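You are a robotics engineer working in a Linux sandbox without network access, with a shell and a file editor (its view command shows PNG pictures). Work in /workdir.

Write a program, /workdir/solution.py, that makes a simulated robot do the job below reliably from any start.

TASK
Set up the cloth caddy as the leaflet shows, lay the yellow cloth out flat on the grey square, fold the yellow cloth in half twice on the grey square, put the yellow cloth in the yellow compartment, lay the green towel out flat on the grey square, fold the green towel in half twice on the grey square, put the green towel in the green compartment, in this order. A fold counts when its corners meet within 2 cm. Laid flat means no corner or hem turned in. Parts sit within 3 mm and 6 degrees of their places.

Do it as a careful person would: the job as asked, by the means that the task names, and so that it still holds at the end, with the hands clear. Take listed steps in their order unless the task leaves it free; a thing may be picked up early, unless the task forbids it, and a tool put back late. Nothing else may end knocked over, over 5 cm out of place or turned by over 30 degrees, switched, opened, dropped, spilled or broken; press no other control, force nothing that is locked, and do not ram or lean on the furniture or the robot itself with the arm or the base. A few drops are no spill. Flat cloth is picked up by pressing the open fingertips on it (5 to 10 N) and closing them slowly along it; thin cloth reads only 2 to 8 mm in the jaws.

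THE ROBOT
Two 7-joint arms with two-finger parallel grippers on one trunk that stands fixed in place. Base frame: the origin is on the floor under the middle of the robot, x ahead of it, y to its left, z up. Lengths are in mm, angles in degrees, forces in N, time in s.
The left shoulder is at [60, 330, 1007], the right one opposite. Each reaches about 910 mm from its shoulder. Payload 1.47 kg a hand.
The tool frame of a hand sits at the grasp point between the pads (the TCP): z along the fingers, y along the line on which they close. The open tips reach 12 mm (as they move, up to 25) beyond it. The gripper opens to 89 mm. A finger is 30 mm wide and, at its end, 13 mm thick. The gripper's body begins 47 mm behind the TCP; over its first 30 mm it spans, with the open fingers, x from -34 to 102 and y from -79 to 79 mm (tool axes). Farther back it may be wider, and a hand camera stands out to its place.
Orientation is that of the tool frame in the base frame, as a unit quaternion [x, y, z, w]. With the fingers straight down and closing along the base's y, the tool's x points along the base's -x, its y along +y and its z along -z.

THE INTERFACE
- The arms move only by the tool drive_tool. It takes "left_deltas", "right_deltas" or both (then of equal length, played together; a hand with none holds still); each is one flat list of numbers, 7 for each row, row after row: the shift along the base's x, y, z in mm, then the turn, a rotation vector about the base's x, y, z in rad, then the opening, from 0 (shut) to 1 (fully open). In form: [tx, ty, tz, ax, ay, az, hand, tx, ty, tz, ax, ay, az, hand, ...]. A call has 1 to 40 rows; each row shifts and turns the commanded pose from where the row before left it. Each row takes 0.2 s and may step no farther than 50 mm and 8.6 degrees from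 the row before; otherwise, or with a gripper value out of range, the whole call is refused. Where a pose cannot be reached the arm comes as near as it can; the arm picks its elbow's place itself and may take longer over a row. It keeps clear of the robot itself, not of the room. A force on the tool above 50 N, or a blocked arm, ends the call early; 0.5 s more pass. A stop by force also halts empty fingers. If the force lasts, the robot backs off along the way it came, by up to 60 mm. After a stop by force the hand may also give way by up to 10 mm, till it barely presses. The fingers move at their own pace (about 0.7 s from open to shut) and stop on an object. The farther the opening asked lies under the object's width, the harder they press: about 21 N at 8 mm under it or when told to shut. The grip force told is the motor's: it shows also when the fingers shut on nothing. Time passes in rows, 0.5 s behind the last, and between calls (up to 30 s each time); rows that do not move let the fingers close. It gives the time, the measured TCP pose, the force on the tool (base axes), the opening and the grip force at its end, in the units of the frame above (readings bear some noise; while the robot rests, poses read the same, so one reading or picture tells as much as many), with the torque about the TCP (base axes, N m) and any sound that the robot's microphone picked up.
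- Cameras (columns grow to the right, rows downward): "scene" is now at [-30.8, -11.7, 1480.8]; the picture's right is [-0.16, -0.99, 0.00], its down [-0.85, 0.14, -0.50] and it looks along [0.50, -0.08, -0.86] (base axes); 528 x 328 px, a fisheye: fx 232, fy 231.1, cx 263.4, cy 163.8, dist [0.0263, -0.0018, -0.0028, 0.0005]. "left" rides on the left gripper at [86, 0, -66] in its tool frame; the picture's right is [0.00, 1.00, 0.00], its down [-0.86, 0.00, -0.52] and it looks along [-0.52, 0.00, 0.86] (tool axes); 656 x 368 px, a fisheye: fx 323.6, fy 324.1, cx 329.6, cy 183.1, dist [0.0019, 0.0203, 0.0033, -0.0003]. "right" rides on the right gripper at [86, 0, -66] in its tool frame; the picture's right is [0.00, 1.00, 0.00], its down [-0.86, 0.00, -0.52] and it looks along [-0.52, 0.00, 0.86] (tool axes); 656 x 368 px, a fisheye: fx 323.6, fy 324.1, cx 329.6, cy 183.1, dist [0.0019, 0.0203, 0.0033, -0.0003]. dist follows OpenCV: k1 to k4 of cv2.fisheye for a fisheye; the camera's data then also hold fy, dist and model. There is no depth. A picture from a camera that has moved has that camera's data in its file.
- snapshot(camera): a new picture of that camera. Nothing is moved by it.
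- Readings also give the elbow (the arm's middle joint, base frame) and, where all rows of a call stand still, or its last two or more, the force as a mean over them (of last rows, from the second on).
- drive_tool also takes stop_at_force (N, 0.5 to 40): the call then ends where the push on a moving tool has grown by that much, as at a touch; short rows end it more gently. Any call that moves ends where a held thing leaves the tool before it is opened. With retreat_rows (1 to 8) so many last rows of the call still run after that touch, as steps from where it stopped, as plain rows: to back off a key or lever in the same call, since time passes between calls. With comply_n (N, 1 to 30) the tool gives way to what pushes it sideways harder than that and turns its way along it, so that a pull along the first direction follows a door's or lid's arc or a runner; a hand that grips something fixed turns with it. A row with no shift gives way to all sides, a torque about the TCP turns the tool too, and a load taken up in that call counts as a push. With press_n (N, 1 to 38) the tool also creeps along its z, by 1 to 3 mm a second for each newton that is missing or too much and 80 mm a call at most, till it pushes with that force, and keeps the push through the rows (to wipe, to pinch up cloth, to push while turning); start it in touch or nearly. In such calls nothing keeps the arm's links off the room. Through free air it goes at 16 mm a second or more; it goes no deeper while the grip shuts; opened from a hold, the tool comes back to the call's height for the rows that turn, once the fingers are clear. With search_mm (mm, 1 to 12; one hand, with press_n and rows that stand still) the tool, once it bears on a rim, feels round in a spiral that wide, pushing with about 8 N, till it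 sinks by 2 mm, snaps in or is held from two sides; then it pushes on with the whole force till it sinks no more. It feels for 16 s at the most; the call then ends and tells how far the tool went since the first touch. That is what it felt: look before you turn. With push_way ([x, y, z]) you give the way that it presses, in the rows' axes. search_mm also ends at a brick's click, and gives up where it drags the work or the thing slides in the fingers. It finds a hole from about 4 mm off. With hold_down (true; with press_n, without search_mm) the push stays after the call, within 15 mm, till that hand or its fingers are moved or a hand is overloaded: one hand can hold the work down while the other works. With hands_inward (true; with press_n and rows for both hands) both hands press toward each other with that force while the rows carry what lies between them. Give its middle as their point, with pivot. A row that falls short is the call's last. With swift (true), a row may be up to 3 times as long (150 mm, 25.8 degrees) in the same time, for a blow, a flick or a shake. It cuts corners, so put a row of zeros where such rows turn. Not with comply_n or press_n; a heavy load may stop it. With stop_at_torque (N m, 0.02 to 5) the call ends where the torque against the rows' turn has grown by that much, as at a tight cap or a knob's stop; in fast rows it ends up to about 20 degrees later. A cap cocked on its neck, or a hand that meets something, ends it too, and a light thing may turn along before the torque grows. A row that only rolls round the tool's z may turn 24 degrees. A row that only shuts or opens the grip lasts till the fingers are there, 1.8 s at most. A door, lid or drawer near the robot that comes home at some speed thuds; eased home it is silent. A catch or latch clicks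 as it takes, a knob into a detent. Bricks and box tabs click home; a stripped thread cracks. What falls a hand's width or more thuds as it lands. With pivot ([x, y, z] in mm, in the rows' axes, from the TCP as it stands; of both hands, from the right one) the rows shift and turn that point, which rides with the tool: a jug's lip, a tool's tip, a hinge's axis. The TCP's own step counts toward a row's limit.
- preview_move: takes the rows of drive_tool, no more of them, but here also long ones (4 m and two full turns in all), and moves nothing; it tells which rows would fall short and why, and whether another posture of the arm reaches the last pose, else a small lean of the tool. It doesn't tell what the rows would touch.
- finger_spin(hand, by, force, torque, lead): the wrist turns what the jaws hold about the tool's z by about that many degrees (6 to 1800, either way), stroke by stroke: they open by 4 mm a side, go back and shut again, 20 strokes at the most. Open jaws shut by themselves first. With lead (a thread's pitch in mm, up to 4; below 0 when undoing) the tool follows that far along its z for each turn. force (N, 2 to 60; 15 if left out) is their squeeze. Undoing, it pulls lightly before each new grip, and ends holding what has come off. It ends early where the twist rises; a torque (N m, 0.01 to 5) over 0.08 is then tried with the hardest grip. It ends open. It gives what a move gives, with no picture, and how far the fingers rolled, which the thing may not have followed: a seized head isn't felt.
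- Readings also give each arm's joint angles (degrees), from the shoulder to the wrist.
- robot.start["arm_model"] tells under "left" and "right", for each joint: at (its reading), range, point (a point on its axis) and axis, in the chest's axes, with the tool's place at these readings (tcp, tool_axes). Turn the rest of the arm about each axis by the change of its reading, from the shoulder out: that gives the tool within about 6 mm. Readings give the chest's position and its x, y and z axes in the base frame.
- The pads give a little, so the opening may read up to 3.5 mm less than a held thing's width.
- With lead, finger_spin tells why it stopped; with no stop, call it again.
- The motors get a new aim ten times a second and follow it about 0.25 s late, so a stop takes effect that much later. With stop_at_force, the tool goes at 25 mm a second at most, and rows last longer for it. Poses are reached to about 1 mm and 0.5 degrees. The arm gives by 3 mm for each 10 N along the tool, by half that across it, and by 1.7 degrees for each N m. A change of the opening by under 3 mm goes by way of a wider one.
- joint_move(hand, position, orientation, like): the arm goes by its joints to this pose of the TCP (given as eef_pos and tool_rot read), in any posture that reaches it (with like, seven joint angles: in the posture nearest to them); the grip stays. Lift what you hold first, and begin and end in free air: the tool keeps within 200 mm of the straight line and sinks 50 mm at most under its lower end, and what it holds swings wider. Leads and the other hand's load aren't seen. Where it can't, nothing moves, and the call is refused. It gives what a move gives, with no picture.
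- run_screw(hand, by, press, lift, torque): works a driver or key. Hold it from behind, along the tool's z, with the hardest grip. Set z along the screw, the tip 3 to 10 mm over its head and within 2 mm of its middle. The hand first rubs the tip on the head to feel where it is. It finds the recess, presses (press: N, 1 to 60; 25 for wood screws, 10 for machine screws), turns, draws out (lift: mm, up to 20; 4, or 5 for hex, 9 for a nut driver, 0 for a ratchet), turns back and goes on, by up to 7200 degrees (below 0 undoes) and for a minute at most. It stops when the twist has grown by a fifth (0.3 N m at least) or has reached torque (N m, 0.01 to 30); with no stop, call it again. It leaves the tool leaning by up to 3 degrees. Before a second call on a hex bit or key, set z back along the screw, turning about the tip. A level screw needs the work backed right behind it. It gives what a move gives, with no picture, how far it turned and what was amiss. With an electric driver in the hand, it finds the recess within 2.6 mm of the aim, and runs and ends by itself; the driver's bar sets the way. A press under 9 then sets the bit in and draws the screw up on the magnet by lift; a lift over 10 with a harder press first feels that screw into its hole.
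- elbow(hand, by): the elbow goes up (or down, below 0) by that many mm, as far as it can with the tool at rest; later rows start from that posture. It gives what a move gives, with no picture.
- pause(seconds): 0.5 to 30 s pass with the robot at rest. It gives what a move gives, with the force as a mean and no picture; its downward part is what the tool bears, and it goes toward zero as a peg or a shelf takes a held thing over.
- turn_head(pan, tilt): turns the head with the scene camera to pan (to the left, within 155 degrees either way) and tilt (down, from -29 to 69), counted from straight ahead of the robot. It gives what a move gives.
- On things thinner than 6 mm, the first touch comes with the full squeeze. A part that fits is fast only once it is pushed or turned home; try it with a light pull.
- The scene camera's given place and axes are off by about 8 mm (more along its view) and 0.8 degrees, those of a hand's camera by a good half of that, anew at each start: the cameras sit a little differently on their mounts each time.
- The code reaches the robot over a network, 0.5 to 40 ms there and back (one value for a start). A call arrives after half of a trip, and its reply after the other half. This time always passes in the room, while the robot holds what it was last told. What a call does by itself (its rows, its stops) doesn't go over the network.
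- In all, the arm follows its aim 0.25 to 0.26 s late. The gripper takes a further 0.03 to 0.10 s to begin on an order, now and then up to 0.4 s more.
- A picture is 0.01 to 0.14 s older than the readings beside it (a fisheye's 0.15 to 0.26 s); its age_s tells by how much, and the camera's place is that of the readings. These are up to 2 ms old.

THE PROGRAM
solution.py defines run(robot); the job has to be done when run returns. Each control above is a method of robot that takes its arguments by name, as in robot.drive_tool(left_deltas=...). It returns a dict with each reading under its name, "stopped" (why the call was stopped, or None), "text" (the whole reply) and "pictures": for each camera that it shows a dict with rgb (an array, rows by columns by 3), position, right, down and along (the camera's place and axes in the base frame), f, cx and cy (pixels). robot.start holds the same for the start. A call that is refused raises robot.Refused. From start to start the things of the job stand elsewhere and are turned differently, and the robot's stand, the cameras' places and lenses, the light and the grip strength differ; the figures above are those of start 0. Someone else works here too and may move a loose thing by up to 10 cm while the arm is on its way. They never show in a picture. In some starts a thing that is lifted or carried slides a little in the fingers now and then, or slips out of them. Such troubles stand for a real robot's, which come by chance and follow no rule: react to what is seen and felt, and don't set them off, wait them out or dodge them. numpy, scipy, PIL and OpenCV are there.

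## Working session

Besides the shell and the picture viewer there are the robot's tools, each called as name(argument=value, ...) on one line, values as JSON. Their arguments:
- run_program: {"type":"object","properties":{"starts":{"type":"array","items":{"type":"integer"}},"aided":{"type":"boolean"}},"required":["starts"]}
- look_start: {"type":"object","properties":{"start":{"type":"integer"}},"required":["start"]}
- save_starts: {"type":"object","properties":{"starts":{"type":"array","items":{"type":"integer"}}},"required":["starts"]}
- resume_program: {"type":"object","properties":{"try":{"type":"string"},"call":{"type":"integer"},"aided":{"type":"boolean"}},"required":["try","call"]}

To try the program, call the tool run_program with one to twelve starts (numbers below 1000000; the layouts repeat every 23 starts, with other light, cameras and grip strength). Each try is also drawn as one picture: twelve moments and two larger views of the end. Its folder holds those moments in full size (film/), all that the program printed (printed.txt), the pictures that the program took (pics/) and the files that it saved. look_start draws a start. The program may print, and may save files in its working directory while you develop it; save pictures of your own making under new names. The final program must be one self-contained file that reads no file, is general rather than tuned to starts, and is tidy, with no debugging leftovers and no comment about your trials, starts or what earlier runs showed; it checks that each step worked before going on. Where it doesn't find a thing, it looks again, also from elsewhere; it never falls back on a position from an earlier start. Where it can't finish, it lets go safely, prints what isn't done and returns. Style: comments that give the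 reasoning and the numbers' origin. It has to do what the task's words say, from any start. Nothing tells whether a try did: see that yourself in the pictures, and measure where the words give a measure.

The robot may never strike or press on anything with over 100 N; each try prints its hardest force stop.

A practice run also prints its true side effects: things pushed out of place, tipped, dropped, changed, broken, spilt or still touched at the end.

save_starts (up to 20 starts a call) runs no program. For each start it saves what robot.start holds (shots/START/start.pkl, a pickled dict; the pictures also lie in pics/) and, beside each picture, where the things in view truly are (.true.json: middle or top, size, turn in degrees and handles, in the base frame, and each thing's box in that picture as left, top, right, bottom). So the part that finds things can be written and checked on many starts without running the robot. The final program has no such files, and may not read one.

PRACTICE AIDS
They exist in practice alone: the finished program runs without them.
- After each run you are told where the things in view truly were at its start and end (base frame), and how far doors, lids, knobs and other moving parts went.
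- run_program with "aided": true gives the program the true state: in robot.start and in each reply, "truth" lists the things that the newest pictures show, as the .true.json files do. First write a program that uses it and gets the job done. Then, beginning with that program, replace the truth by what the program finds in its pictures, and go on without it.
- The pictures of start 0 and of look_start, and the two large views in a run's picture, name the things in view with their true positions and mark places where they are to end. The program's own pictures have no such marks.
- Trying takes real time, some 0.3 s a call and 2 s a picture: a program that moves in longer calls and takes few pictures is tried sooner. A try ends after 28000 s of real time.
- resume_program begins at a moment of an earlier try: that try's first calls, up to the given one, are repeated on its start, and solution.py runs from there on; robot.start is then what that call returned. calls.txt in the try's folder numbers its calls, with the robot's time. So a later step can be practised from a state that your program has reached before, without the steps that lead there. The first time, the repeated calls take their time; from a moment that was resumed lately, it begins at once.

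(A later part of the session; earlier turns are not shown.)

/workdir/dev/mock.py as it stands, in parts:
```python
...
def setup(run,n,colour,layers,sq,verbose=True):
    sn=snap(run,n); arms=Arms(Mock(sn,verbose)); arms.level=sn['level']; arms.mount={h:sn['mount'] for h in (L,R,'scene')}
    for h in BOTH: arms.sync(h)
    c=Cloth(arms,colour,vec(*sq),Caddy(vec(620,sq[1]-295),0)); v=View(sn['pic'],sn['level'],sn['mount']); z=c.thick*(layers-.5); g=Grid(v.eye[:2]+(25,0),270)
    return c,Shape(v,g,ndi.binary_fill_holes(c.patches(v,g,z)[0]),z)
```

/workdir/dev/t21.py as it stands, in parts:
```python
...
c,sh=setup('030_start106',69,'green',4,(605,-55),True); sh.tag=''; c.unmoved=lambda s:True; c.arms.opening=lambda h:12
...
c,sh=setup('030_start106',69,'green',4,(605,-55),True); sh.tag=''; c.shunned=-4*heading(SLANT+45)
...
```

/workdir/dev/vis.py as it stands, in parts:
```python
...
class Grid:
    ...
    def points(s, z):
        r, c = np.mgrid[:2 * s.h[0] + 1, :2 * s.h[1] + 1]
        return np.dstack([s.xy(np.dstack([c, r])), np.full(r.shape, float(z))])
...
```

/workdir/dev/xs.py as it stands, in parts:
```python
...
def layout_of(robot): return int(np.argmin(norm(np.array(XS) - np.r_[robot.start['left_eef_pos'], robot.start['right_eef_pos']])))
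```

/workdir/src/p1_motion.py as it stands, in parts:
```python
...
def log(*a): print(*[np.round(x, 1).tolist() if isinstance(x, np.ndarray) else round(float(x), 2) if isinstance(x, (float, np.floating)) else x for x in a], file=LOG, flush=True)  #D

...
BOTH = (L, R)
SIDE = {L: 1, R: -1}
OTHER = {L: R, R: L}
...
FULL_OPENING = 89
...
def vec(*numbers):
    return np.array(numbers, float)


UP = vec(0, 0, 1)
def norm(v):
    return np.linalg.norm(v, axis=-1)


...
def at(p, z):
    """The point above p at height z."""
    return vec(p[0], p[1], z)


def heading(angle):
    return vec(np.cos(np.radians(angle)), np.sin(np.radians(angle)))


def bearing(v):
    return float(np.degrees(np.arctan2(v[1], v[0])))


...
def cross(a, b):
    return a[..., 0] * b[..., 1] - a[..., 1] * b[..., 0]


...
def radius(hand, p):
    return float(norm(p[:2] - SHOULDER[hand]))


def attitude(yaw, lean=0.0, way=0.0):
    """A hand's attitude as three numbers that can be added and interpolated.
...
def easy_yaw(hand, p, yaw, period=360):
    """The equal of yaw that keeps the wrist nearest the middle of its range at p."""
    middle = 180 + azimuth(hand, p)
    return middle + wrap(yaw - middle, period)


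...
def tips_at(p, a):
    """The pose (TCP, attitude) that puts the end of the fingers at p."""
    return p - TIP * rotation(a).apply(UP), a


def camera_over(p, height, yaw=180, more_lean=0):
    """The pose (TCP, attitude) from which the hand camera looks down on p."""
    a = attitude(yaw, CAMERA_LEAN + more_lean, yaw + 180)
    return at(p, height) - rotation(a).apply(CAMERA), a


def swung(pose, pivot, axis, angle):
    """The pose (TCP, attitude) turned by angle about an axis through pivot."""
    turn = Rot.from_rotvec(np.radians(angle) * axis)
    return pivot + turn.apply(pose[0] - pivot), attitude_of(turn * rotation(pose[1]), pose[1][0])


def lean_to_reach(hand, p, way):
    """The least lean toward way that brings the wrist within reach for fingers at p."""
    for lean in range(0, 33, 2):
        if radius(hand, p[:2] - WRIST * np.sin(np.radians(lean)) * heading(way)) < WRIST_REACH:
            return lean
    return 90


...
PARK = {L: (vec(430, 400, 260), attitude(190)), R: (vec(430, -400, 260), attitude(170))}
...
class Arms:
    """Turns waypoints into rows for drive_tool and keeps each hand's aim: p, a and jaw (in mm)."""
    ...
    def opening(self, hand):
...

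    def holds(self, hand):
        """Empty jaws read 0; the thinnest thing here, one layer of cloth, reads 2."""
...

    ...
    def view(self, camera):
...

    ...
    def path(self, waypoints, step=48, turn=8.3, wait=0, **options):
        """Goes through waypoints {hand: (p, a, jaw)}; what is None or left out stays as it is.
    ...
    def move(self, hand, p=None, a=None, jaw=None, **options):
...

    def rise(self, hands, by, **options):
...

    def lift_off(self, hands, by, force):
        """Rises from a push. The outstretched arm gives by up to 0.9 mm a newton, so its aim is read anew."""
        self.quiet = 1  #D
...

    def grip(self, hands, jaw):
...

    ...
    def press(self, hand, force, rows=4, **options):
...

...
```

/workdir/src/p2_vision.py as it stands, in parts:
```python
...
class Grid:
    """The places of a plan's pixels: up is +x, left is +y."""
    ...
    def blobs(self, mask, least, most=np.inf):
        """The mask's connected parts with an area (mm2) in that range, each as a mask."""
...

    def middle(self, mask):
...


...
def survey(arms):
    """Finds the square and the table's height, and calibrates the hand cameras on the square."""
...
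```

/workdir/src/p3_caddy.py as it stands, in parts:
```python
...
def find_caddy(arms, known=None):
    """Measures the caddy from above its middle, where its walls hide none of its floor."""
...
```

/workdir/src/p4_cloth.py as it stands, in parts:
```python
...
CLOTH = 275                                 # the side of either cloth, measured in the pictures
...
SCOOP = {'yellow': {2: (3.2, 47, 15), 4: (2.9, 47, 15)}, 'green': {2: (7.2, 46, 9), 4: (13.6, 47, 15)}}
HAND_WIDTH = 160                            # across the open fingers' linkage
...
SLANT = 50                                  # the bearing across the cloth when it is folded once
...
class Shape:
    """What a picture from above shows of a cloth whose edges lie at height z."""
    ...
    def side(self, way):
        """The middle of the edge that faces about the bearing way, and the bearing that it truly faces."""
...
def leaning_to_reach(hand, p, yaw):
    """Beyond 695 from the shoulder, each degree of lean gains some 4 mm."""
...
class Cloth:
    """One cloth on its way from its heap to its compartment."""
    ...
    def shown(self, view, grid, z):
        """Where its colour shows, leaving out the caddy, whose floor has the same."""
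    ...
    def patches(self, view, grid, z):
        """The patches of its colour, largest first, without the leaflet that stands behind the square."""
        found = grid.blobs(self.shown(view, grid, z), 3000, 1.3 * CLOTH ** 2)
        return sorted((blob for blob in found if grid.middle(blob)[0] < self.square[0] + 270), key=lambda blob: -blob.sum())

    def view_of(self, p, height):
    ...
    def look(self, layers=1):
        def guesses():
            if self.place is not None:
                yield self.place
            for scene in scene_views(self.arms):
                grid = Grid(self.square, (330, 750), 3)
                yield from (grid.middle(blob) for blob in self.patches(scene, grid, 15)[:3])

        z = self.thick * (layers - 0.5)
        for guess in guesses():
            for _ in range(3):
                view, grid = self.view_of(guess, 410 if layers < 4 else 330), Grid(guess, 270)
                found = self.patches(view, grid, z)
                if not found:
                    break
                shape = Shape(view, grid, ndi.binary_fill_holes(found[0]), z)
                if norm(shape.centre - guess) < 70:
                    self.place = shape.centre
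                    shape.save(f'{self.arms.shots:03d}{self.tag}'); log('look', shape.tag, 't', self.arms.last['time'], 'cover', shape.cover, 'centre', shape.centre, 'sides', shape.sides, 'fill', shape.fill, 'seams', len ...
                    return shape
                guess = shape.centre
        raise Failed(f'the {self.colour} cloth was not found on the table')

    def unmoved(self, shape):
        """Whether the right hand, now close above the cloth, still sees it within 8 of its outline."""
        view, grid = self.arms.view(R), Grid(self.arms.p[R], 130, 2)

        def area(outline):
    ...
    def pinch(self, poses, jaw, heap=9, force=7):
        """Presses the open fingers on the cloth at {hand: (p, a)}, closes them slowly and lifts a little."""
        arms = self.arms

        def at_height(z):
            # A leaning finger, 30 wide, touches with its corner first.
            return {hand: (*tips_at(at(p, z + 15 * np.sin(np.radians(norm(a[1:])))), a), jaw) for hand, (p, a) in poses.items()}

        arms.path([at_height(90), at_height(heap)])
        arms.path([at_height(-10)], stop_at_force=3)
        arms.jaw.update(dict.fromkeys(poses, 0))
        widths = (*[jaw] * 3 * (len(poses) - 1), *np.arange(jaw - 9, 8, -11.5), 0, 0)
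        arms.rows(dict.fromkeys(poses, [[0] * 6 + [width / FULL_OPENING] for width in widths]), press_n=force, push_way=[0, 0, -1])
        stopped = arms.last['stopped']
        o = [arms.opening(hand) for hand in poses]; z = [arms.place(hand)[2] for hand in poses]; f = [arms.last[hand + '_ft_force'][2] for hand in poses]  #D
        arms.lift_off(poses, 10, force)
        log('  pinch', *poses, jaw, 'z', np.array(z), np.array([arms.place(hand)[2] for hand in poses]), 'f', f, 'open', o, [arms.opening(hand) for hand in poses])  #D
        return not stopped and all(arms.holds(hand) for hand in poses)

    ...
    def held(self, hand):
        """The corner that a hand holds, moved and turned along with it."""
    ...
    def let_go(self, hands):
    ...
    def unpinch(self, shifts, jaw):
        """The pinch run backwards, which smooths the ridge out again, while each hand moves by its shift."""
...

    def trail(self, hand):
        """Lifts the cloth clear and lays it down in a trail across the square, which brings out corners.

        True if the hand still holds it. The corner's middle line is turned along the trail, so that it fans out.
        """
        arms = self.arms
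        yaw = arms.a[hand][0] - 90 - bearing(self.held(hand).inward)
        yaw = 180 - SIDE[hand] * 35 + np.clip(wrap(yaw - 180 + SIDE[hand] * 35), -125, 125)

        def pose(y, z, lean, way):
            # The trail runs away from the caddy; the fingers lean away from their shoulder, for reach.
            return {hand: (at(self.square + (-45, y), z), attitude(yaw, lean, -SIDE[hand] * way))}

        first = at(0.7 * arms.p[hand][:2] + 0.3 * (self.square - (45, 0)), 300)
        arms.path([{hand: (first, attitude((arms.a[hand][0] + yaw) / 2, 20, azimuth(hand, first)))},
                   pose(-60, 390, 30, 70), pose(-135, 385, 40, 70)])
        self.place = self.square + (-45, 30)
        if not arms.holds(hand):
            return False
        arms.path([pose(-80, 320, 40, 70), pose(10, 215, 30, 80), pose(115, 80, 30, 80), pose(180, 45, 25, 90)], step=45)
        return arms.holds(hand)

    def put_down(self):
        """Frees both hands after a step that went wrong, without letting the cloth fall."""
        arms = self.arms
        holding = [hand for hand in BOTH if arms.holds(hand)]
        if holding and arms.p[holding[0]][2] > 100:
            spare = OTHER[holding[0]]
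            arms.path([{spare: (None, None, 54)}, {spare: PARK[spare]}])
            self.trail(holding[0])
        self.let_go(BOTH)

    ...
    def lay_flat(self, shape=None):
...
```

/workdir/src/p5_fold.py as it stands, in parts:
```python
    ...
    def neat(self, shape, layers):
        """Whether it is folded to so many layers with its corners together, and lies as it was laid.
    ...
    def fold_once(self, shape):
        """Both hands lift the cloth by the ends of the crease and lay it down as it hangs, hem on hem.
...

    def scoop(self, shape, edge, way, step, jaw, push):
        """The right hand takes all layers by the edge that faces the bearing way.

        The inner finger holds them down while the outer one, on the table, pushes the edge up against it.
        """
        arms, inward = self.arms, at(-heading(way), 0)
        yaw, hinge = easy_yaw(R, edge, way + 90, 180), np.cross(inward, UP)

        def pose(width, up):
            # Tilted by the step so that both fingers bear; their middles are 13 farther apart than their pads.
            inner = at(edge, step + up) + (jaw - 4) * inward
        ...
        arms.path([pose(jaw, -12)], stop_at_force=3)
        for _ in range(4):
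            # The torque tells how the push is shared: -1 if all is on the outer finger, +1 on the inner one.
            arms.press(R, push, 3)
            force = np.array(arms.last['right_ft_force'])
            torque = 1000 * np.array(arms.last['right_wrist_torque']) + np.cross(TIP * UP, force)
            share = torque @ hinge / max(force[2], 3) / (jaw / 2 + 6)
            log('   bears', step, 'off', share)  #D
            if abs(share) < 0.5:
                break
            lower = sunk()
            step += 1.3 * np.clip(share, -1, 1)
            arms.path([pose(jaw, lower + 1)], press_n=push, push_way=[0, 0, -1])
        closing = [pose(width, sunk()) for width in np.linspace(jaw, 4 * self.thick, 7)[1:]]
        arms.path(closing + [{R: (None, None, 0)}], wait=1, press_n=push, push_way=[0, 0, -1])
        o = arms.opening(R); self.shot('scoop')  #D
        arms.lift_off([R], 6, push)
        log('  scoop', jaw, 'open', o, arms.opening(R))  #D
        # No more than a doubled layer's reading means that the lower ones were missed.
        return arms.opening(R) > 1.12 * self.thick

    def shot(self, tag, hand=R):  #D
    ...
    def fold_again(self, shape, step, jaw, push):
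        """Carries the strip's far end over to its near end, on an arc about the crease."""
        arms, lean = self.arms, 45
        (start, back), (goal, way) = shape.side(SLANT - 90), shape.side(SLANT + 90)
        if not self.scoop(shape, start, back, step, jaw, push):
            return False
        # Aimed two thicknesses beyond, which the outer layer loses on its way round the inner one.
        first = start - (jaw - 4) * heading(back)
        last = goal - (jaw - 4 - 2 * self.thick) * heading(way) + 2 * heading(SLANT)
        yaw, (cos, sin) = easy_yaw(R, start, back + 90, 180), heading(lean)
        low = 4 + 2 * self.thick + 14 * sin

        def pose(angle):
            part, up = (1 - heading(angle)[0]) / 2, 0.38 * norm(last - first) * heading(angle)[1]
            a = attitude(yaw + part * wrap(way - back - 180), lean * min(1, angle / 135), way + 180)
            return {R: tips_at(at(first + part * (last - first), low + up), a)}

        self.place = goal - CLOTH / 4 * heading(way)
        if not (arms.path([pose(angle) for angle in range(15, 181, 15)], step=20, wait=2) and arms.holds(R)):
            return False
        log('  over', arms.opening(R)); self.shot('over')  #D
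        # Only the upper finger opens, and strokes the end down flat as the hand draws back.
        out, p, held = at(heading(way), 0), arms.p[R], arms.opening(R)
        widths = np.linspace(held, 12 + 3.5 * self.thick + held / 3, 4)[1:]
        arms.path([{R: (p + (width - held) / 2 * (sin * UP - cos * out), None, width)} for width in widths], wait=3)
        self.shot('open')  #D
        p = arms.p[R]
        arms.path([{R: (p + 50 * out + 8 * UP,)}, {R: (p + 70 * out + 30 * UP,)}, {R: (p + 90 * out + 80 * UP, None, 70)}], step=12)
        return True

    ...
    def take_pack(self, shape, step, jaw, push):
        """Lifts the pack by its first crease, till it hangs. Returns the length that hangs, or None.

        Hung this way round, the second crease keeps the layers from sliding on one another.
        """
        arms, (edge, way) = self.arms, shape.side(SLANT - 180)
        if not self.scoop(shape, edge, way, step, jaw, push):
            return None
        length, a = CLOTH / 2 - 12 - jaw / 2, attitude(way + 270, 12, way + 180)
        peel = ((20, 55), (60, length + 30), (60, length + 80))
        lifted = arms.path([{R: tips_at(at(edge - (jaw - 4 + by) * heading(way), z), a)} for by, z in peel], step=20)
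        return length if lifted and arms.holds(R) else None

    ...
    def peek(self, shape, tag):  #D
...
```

```bash
cd /workdir/src; cp p4_cloth.py ../dev/p4_v31.py; cp p5_fold.py ../dev/p5_v31.py; python3 - <<'E'
import re
s=open('p4_cloth.py').read()
def rep(a,b):
    global s
    assert s.count(a)==1,(s.count(a),a); s=s.replace(a,b)
rep('''        """The patches of its colour, largest first, without the leaflet that stands behind the square."""
        found = grid.blobs(self.shown(view, grid, z), 3000, 1.3 * CLOTH ** 2)
        return sorted((blob for blob in found if grid.middle(blob)[0] < self.square[0] + 270), key=lambda blob: -blob.sum())
''','''        """The patches of its colour on the table, largest first, without the leaflet that stands behind the square."""
        found = grid.blobs(self.shown(view, grid, z), 3000, 1.3 * CLOTH ** 2)
        return sorted((blob for blob in found if np.all(np.abs(grid.middle(blob) - self.square) < (270, 700))), key=lambda blob: -blob.sum())
''')
rep('''                found = self.patches(view, grid, z)
                if not found:
                    break
                shape = Shape(view, grid, ndi.binary_fill_holes(found[0]), z)
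                if norm(shape.centre - guess) < 70:
''','''                found = self.patches(view, grid, z)
                shape = Shape(view, grid, ndi.binary_fill_holes(found[0]), z) if found else None
                if shape and norm(shape.centre - guess) < 70:
''')
rep('''                    return shape
                guess = shape.centre
''','''                    return shape
                if self.unhook():
                    guess = self.place
                elif shape:
                    guess = shape.centre
                else:
                    break
''')
rep('''    def trail(self, hand):
''','''    def trail(self, hand, end=180):
''')
rep('''        arms = self.arms
        yaw = arms.a[hand][0] - 90 - bearing(self.held(hand).inward)
''','''        arms, sign = self.arms, np.sign(end)
        yaw = arms.a[hand][0] - 90 * sign - bearing(self.held(hand).inward)
''')
rep('''            # The trail runs away from the caddy; the fingers lean away from their shoulder, for reach.
            return {hand: (at(self.square + (-45, y), z),''','''            # The fingers lean away from their shoulder, for reach.
            return {hand: (at(self.square + (-45, sign * y), z),''')
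rep('''        self.place = self.square + (-45, 30)
''','''        self.place = self.square + (-45, 30 * sign)
''')
rep("pose(180, 45, 25, 90)], step=45)","pose(abs(end), 45, 25, 90)], step=45)")
rep('''    def put_down(self):
''','''    def unhook(self):
        """A cloth that is not where it was let go may hang on a finger's pad. If so, the other hand pulls it off."""
        arms = self.arms
        arms.grip(BOTH, 0)
        hand = next((hand for hand in BOTH if arms.holds(hand)), None)
        log('  unhook', hand, arms.opening(L), arms.opening(R))  #D
        if hand is None:
            return False
        other, spot, self.gripped = OTHER[hand], self.square - (45, 50 * SIDE[hand]), {}
        arms.path([{other: PARK[other]}])
        if self.trail(hand, 130 * SIDE[hand]):
            arms.move(other, *camera_over(spot, 410), FULL_OPENING, wait=3)
            grid = Grid(spot, 110, 3)
            clear = np.abs(grid.points[..., 1] - arms.p[hand][1]) > HAND_WIDTH + 10
            depth = ndi.distance_transform_edt(self.shown(arms.view(other), grid, 10)) * clear
            p = grid.points.reshape(-1, 2)[depth.argmax()]
            if depth.any() and self.pinch({other: (p, leaning_to_reach(other, p, 180))}, self.jaw, 30):
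                arms.grip([hand], 60)
                arms.move(hand, arms.p[hand] + (0, 130 * SIDE[hand], 260), stop_at_force=20)
        self.let_go(BOTH)
        return True

    def put_down(self):
''')
open('p4_cloth.py','w').write(s)

s=open('p5_fold.py').read()
rep('''    def scoop(self, shape, edge, way, step, jaw, push):
        """The right hand takes all layers by the edge that faces the bearing way.
''','''    def scoop(self, shape, edge, way, step, jaw, push, least):
        """The right hand takes all layers by the edge that faces the bearing way; they read more than least.
''')
rep("            if abs(share) < 0.5:\n","            if getattr(self, 'blind', 0): break  #D\n            if abs(share) < 0.5:\n")
rep('''        # No more than a doubled layer's reading means that the lower ones were missed.
        return arms.opening(R) > 1.12 * self.thick
''','''        # Less means that the lower layers were missed, and much more that the edge has rolled into a wad.
        if least < arms.opening(R) < 5 * self.thick:
            return True
        arms.path([pose(width, 5) for width in (26, 36, jaw)] + [pose(jaw, 60)])
        return False
''')
rep("if not self.scoop(shape, start, back, step, jaw, push):","if not self.scoop(shape, start, back, step, jaw, push, 1.12 * self.thick):")
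rep("if not self.scoop(shape, edge, way, step, jaw, push):","if not self.scoop(shape, edge, way, step, jaw, push, 2.7 * self.thick):")
open('p5_fold.py','w').write(s)
E
cat > m_peel.py <<'E'


import random
def try_peel(c, p, way, kind, jaw, force):
    """p: point on the hem; way: bearing that the hem faces"""
    arms = c.arms
    hand = R if radius(R, p) < 700 or radius(R, p) < radius(L, p) else L
    arms.path([{OTHER[hand]: PARK[OTHER[hand]]}]) if norm(arms.p[OTHER[hand]] - PARK[OTHER[hand]][0]) > 20 else 0
    if kind == 'pinch':
        q = p - 18 * heading(way)
        a = attitude(easy_yaw(hand, q, way, 180), min(lean_to_reach(hand, q, way), 30), way)
        c.pinch({hand: (q, a)}, jaw, force=force)
    else:
        step = {'sc1': 3.4, 'sc2': 1.0}[kind]
        inward = at(-heading(way), 0); yaw, hinge = easy_yaw(hand, p, way + 90, 180), np.cross(inward, UP)
        def pose(width, up):
            inner = at(p, 7.2 + up) + (jaw - 4) * inward
            level = tips_at(inner - width / 2 * inward, attitude(yaw))
            return {hand: (*swung(level, inner, hinge, np.degrees(step / (max(width, 26) + 13))), width)}
        arms.path([pose(jaw, 70), pose(jaw, 12)]); arms.path([pose(jaw, -12)], stop_at_force=3); arms.press(hand, force, 3)
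        sunk = arms.p[hand][2] - pose(jaw, 0)[hand][0][2]
        arms.path([pose(w, sunk) for w in np.linspace(jaw, 12, 6)[1:]] + [{hand: (None, None, 0)}], wait=1, press_n=force, push_way=[0, 0, -1])
        arms.lift_off([hand], 10, force)
    o1 = arms.opening(hand); z = arms.p[hand][2]
    arms.rise([hand], 28, wait=1); o2 = arms.opening(hand); c.shot(f'peel_{kind}_{jaw}_{force}_{o2}', hand); arms.shots += 0
    log('PEEL', kind, jaw, force, hand, o1, o2, arms.shots)
    arms.rise([hand], -32)
    if o2 > 0.8: c.unpinch({hand: vec(0, 0)}, jaw + 2)
    else: c.let_go([hand])


def experiment(robot, arms, k, mode):
    rng = random.Random(k)
    square = survey(arms); caddy = find_caddy(arms)
    y = Cloth(arms, 'yellow', square, caddy); sh = y.look(); p = sh.centre
    if y.pinch({L: (p, attitude(180))}, 60, 60):
        arms.path([{L: (at(p, 230),)}, {L: (at(square + (-130, 480), 200),)}, {L: (at(square + (-130, 560), 80),)}])
    y.let_go([L])
    c = Cloth(arms, 'green', square, caddy); c.cap = CAP = 385; log('VARIANT', mode)
    shape = None
    while True:
        shape = c.lay_flat(shape)
        if not c.fold_once(shape):
            c.put_down(); shape = None; continue
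        c.tag = 'fold1'; shape = c.look(2)
        if c.neat(shape, 2) or mode == 'B': break
    combos = []
    if mode == 'B':
        allv = [('pinch', 54, 2), ('pinch', 54, 3.5), ('pinch', 46, 7), ('pinch', 46, 3), ('pinch', 39, 7), ('pinch', 39, 3.5), ('sc1', 46, 5), ('sc2', 46, 4)]
        while arms.last['time'] < CAP - 15:
            mid, way = shape.side(SLANT)
            for off in (-100, 0, 100):
                if not combos: combos = list(allv); rng.shuffle(combos)
                p = shape.edge(mid + off * heading(way + 90) - 40 * heading(way), heading(way))
                try_peel(c, p, way, *combos.pop())
            c.tag = 'after'; shape = c.look(2)
            if not 0.44 < shape.cover < 0.6: break
        return
    if not c.fold_again(shape, *SCOOP['green'][2]):
        log('STEP green 2 False', arms.last['time']); c.put_down(); shape = c.look(2)
        if not c.fold_again(shape, *SCOOP['green'][2]): c.put_down(); return
    c.tag = 'fold2'; shape = c.look(4); c.neat(shape, 4); c.blind = 1
    allv = [(13.6, 47, 20), (11.5, 47, 22), (9.5, 47, 24), (11.5, 60, 22), (9.5, 60, 24)]
    while True:
        if not combos: combos = list(allv); rng.shuffle(combos)
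        step, jaw, push = combos.pop(); last = arms.last['time'] > CAP - 45
        log('TRIAL', step, jaw, push, 'lift' if last else 'stay', shape.tag)
        edge, way = shape.side(SLANT - 180)
        ok = c.scoop(shape, edge, way, step, jaw, push, 1 if last else 99)
        if last and ok:
            length, a = CLOTH / 2 - 12 - jaw / 2, attitude(easy_yaw(R, edge, way + 90, 180), 12, way + 180)
            peel = ((20, 55), (60, length + 30), (60, length + 80))
            arms.path([{R: tips_at(at(edge - (jaw - 4 + by) * heading(way), z), a)} for by, z in peel], step=20, wait=2)
            log('  lifted', arms.opening(R))
            c.place = square + (-50, 55); half = CLOTH / 4
            def pose(by, z): return {R: tips_at(at(c.place - by * heading(way), z), a)}
            arms.path([pose(half + 45, length + 40)], step=25, wait=2)
            arms.path([pose(half + 20, length + 12), pose(half - 0.5 * length, 0.62 * length), pose(half - 0.85 * length, 0.3 * length)], step=20)
            arms.path([pose(half - length, 3 * c.thick + 8)], step=5)
            arms.path([{R: (None, None, width)} for width in (26, 38, max(46, jaw - 6))], wait=2)
            arms.rise([R], 90, step=15)
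        c.tag = 'after'; shape = c.look(4); log('RESULT', shape.tag); c.neat(shape, 4)
        if last: c.peek(shape, 'corner'); return


def run(robot):
    arms, k = Arms(robot), layout_of(robot)
    try:
        experiment(robot, arms, k, 'AB'[k % 2])
    except Failed as trouble:
        log('FAILED', trouble)
    log('END', arms.last['time'])
E
cat ../dev/xs.py; ../dev/mk.sh p1_motion.py p2_vision.py p3_caddy.py p4_cloth.py p5_fold.py ../dev/xs.py m_peel.py; cat ../dev/t21.py
```

```text
XS = [[442, 136, 1052, 324, -631, 1026], [531, 92, 1020, 277, -667, 1010], [383, 82, 1087, 403, -227, 1091], [458, 70, 991, 302, -649, 1019], [453, 93, 987, 303, -648, 1087], [441, 141, 998, 348, -608, 1090], [385, 72, 1076, 277, -666, 1024], [438, 150, 1036, 402, -229, 1031], [380, 92, 1087, 400, -233, 1092], [482, 114, 1042, 410, -216, 1081], [388, 48, 1076, 301, -650, 1042], [454, 91, 1051, 552, -346, 1007], [385, 72, 1086, 275, -668, 1059], [454, 88, 1032, 397, -238, 1050], [440, 142, 1002, 302, -649, 1073], [434, 160, 1073, 438, -148, 1035], [423, 188, 1022, 434, -161, 994], [363, 147, 1089, 574, -295, 989], [445, 128, 1029, 543, -304, 993], [456, 78, 1041, 303, -648, 1091], [439, 147, 1003, 432, -166, 1065], [453, 95, 1019, 302, -649, 1091], [458, 68, 1007, 301, -650, 1086]]
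def layout_of(robot): return int(np.argmin(norm(np.array(XS) - np.r_[robot.start['left_eef_pos'], robot.start['right_eef_pos']])))
import sys; sys.path.insert(0,'/workdir/dev')
from mock import *
import kin
for run,n,sq in (('030_start107',65,45),('030_start106',69,-55)):
    c,sh=setup(run,n,'green',4,(605,sq),True); sh.tag=''; c.unmoved=lambda s:True; c.arms.opening=lambda h:12
    print(sh.centre, oblong(sh.outline)); got=grab(c,sh,'tip',50,15); print(got); lay_in(c,*got,50,'tip')
for sq in (45,-105):
  for by,z,lean in ((145,183,28),(145,223,28),(71,137,20),(-58,25,12)):
    p,a=tips_at(at(vec(714,sq-295)+by*heading(45),z),attitude(135,lean,45)); print(sq,by,kin.ik('right',p+[0,0,740],rotation(a)))
c,sh=setup('030_start106',69,'green',4,(605,-55),True); sh.tag=''; c.unmoved=lambda s:True; c.arms.opening=lambda h:12
got=grab(c,sh,'near',50,15); lay_on_table(c,vec(555,0),*got,50)
print('---- flatten pack')
c,sh=setup('030_start106',69,'green',4,(605,-55),True); sh.tag=''; c.shunned=-4*heading(SLANT+45)
c.look=lambda *a: sh
c.cap=c.arms.last['time']+1
try: c.lay_flat(sh)
except Failed as e: print(e)
print('---- pair')
c,sh=setup('030_start103',40,'yellow',1,(605,-105),True); sh.tag=''
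c.look=lambda *a: sh
c.cap=c.arms.last['time']+1
try: c.lay_flat(sh)
except Failed as e: print(e)
```

```bash
cd /workdir/src; python3 - <<'E'
s=open('m_peel.py').read()
s=s.replace("while arms.last['time'] < CAP - 15:","while arms.last['time'] < CAP - 55:")
s=s.replace('''            if not 0.44 < shape.cover < 0.6: break
        return
''','''            if not 0.44 < shape.cover < 0.6: break
        hand = L if k % 4 == 1 else R
        mid, way = shape.side(SLANT); q = mid - 25 * heading(way)
        c.pinch({hand: (q, attitude(easy_yaw(hand, q, way, 180)))}, 54)
        arms.rise([hand], 100); arms.path([PARK]); log('HOOK', hand, arms.last['time']); c.unhook(); c.tag = 'unhooked'; c.look()
        return
''')
open('m_peel.py','w').write(s)
E
../dev/mk.sh p1_motion.py p2_vision.py p3_caddy.py p4_cloth.py p5_fold.py ../dev/xs.py m_peel.py
cat > ../dev/t25.py <<'E'
import sys; sys.path.insert(0,'/workdir/dev')
from mock import *
c,sh=setup('031_start113',28,'green',2,(605,-55),True); sh.tag=''; c.unmoved=lambda s:True
mid,way=sh.side(SLANT); print(mid,way)
for off,v in ((-100,('pinch',46,3)),(0,('sc1',46,5)),(100,('sc2',46,4))):
    p=sh.edge(mid+off*heading(way+90)-40*heading(way),heading(way)); print('--',p); try_peel(c,p,way,*v)
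print('---'); c.blind=1; print(c.scoop(sh,*sh.side(SLANT-180),9.5,60,24,99))
for h in BOTH:
    print('--- unhook',h); c.arms.path([PARK]); c.arms.holds=lambda x:x==h; c.pinch0=c.pinch; c.unhook()
E
python3 ../dev/t25.py 2>&1 | cut -c1-150 | tail -75
```

```text
[637.46884    20.0371671] 49.96766834948468
-- [713.76673295 -44.60653392]
right 10 [702. -58.  33.] tips [702. -58.   9.] [230.   0.   0.] 46 {} wrist 697
right 1 [702. -58.  24.] tips [702. -58.  -0.] [230.   0.   0.] 46 {'stop_at_force': 3} wrist 697
right 5 [702. -58.  24.] tips [702. -58.  -0.] [230.   0.   0.] 0 {'press_n': 3, 'push_way': [0, 0, -1]} wrist 697
right 2 [702. -58.  37.] tips [702. -58.  12.] [230.   0.   0.] 0 {} wrist 697
right 2 [702. -58.  65.] tips [702. -58.  40.] [230.   0.   0.] 0 {} wrist 697
right 1 [702. -58.  33.] tips [702. -58.   8.] [230.   0.   0.] 0 {} wrist 697
right 9 [702. -58.  33.] tips [702. -58.   8.] [230.   0.   0.] 48 {'press_n': 4, 'push_way': [0, 0, -1]} wrist 697
right 4 [702. -58. 146.] tips [702. -58. 122.] [230.   0.   0.] 48 {} wrist 697
-- [637.46884    20.0371671]
right 13 [626.   7.  42.] tips [625.   5.  18.] [140.  -2.  -3.] 46 {} wrist 674
right 1 [626.   7.  24.] tips [625.   5.  -0.] [140.  -2.  -3.] 46 {'stop_at_force': 3} wrist 674
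right 3 [626.   7.  24.] tips [625.   5.  -0.] [140.  -2.  -3.] 46 {'press_n': 5, 'push_way': [0, 0, -1]} wrist 674
right 7 [616.  -6.  25.] tips [614.  -8.   0.] [140.  -3.  -4.] 0 {'press_n': 5, 'push_way': [0, 0, -1]} wrist 667
right 2 [616.  -6.  39.] tips [614.  -8.  15.] [140.  -3.  -4.] 0 {} wrist 667
right 2 [616.  -6.  67.] tips [614.  -8.  43.] [140.  -3.  -4.] 0 {} wrist 667
right 1 [616.  -6.  35.] tips [614.  -8.  11.] [140.  -3.  -4.] 0 {} wrist 667
right 9 [616.  -6.  35.] tips [614.  -8.  11.] [140.  -3.  -4.] 48 {'press_n': 4, 'push_way': [0, 0, -1]} wrist 667
right 4 [616.  -6. 149.] tips [614.  -8. 125.] [140.  -3.  -4.] 48 {} wrist 667
-- [560.25554589  83.59118486]
right 5 [548.  69.  43.] tips [548.  69.  19.] [140.  -1.  -1.] 46 {} wrist 636
right 1 [548.  69.  24.] tips [548.  69.  -0.] [140.  -1.  -1.] 46 {'stop_at_force': 3} wrist 636
right 3 [548.  69.  24.] tips [548.  69.  -0.] [140.  -1.  -1.] 46 {'press_n': 4, 'push_way': [0, 0, -1]} wrist 636
right 7 [538.  57.  24.] tips [537.  56.  -0.] [140.  -1.  -1.] 0 {'press_n': 4, 'push_way': [0, 0, -1]} wrist 622
right 2 [538.  57.  38.] tips [537.  56.  13.] [140.  -1.  -1.] 0 {} wrist 622
right 2 [538.  57.  66.] tips [537.  56.  41.] [140.  -1.  -1.] 0 {} wrist 622
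right 1 [538.  57.  34.] tips [537.  56.   9.] [140.  -1.  -1.] 0 {} wrist 622
right 9 [538.  57.  34.] tips [537.  56.   9.] [140.  -1.  -1.] 48 {'press_n': 4, 'push_way': [0, 0, -1]} wrist 622
right 4 [538.  57. 147.] tips [537.  56. 123.] [140.  -1.  -1.] 48 {} wrist 622
---
left 4 [430. 400. 260.] tips [430. 400. 236.] [190.   0.  -0.] 89 {} wrist 377
right 4 [566. -70. 110.] tips [568. -68.  86.] [141.   5.   6.] 60 {} wrist 534
right 2 [566. -70.  51.] tips [568. -68.  27.] [141.   5.   6.] 60 {} wrist 534
right 1 [566. -70.  24.] tips [568. -68.  -0.] [141.   5.   6.] 60 {'stop_at_force': 3} wrist 534
right 3 [566. -70.  24.] tips [568. -68.  -0.] [141.   5.   6.] 60 {'press_n': 24, 'push_way': [0, 0, -1]} wrist 534
right 8 [577. -56.  25.] tips [581. -52.   2.] [141.   9.  11.] 0 {'press_n': 24, 'push_way': [0, 0, -1]} wrist 521
right 2 [577. -56.  53.] tips [581. -52.  29.] [141.   9.  11.] 0 {} wrist 521
right 5 [566. -70.  90.] tips [568. -68.  66.] [141.   5.   6.] 60 {} wrist 534
False
--- unhook left
left 9 [430. 400. 260.] tips [430. 400. 236.] [190.   0.  -0.] 89 {} wrist 377
right 9 [ 430. -400.  260.] tips [ 430. -400.  236.] [170.   0.   0.] 60 {} wrist 377
left 1 [430. 400. 260.] tips [430. 400. 236.] [190.   0.  -0.] 0 {} wrist 377
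right 1 [ 430. -400.  260.] tips [ 430. -400.  236.] [170.   0.   0.] 0 {} wrist 377
right 1 [ 430. -400.  260.] tips [ 430. -400.  236.] [170.   0.   0.] 0 {} wrist 377
left 15 [ 560. -190.  385.] tips [ 565. -205.  366.] [180.  14. -38.] 0 {} wrist 556
left 11 [560.  75.  45.] tips [560.  65.  23.] [180.   0. -25.] 0 {} wrist 517
right 10 [ 517. -105.  311.] tips [ 529. -105.  289.] [180.  29.   0.] 89 {} wrist 388
right 8 [662. -96.  54.] tips [662. -96.  30.] [180.   0.   0.] 54 {} wrist 646
right 1 [662. -96.  24.] tips [662. -96.  -0.] [180.   0.   0.] 54 {'stop_at_force': 3} wrist 646
right 6 [662. -96.  24.] tips [662. -96.  -0.] [180.   0.   0.] 0 {'press_n': 7, 'push_way': [0, 0, -1]} wrist 646
right 2 [662. -96.  40.] tips [662. -96.  16.] [180.   0.   0.] 0 {} wrist 646
left 1 [560.  75.  45.] tips [560.  65.  23.] [180.   0. -25.] 40 {} wrist 517
right 1 [662. -96.  40.] tips [662. -96.  16.] [180.   0.   0.] 40 {} wrist 646
left 3 [560.  75. 150.] tips [560.  65. 128.] [180.   0. -25.] 40 {} wrist 517
right 3 [662. -96. 150.] tips [662. -96. 126.] [180.   0.   0.] 40 {} wrist 646
--- unhook right
left 9 [430. 400. 260.] tips [430. 400. 236.] [190.   0.  -0.] 40 {} wrist 377
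right 9 [ 430. -400.  260.] tips [ 430. -400.  236.] [170.   0.   0.] 40 {} wrist 377
left 1 [430. 400. 260.] tips [430. 400. 236.] [190.   0.  -0.] 0 {} wrist 377
right 1 [ 430. -400.  260.] tips [ 430. -400.  236.] [170.   0.   0.] 0 {} wrist 377
left 1 [430. 400. 260.] tips [430. 400. 236.] [190.   0.  -0.] 0 {} wrist 377
right 24 [560.  80. 385.] tips [565.  95. 366.] [340.  14.  38.] 0 {} wrist 495
right 11 [ 560. -185.   45.] tips [ 560. -175.   23.] [340.  -0.  25.] 0 {} wrist 501
left 12 [517.  -5. 311.] tips [529.  -5. 289.] [180.  29.  -0.] 89 {} wrist 461
left 7 [566. -11.  54.] tips [566. -11.  30.] [180.   0.  -0.] 54 {} wrist 610
left 1 [566. -11.  24.] tips [566. -11.  -0.] [180.   0.  -0.] 54 {'stop_at_force': 3} wrist 610
left 6 [566. -11.  24.] tips [566. -11.  -0.] [180.   0.  -0.] 0 {'press_n': 7, 'push_way': [0, 0, -1]} wrist 610
left 2 [566. -11.  40.] tips [566. -11.  16.] [180.   0.  -0.] 0 {} wrist 610
left 1 [566. -11.  40.] tips [566. -11.  16.] [180.   0.  -0.] 40 {} wrist 610
right 1 [ 560. -185.   45.] tips [ 560. -175.   23.] [340.  -0.  25.] 40 {} wrist 501
left 3 [566. -11. 150.] tips [566. -11. 126.] [180.   0.  -0.] 40 {} wrist 610
right 3 [ 560. -185.  150.] tips [ 560. -175.  128.] [340.  -0.  25.] 40 {} wrist 501
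```

```bash
cd /workdir/src; python3 - <<'E'
s=open('p4_cloth.py').read()
a="other, spot, self.gripped = OTHER[hand], self.square - (45, 50 * SIDE[hand]), {}"
assert a in s
s=s.replace(a,"other, spot, self.gripped = OTHER[hand], self.square - (45, 60 * SIDE[hand]), {hand: 90 * SIDE[hand]}")
s=s.replace("self.trail(hand, 130 * SIDE[hand])","self.trail(hand, 115 * SIDE[hand])")
open('p4_cloth.py','w').write(s)
E
../dev/mk.sh p1_motion.py p2_vision.py p3_caddy.py p4_cloth.py p5_fold.py ../dev/xs.py m_peel.py; python3 ../dev/t25.py 2>&1 | cut -c1-150 | tail -12 | head -5
```

```text
left 1 [430. 400. 260.] tips [430. 400. 236.] [190.   0.  -0.] 0 {} wrist 377
right 12 [560.  80. 385.] tips [565.  95. 366.] [180.  14.  38.] 0 {} wrist 495
right 11 [ 560. -170.   45.] tips [ 560. -160.   23.] [180.  -0.  25.] 0 {} wrist 501
left 12 [517.   5. 311.] tips [529.   5. 289.] [180.  29.  -0.] 89 {} wrist 453
left 7 [542.   8.  54.] tips [542.   8.  30.] [180.   0.  -0.] 54 {} wrist 580
```

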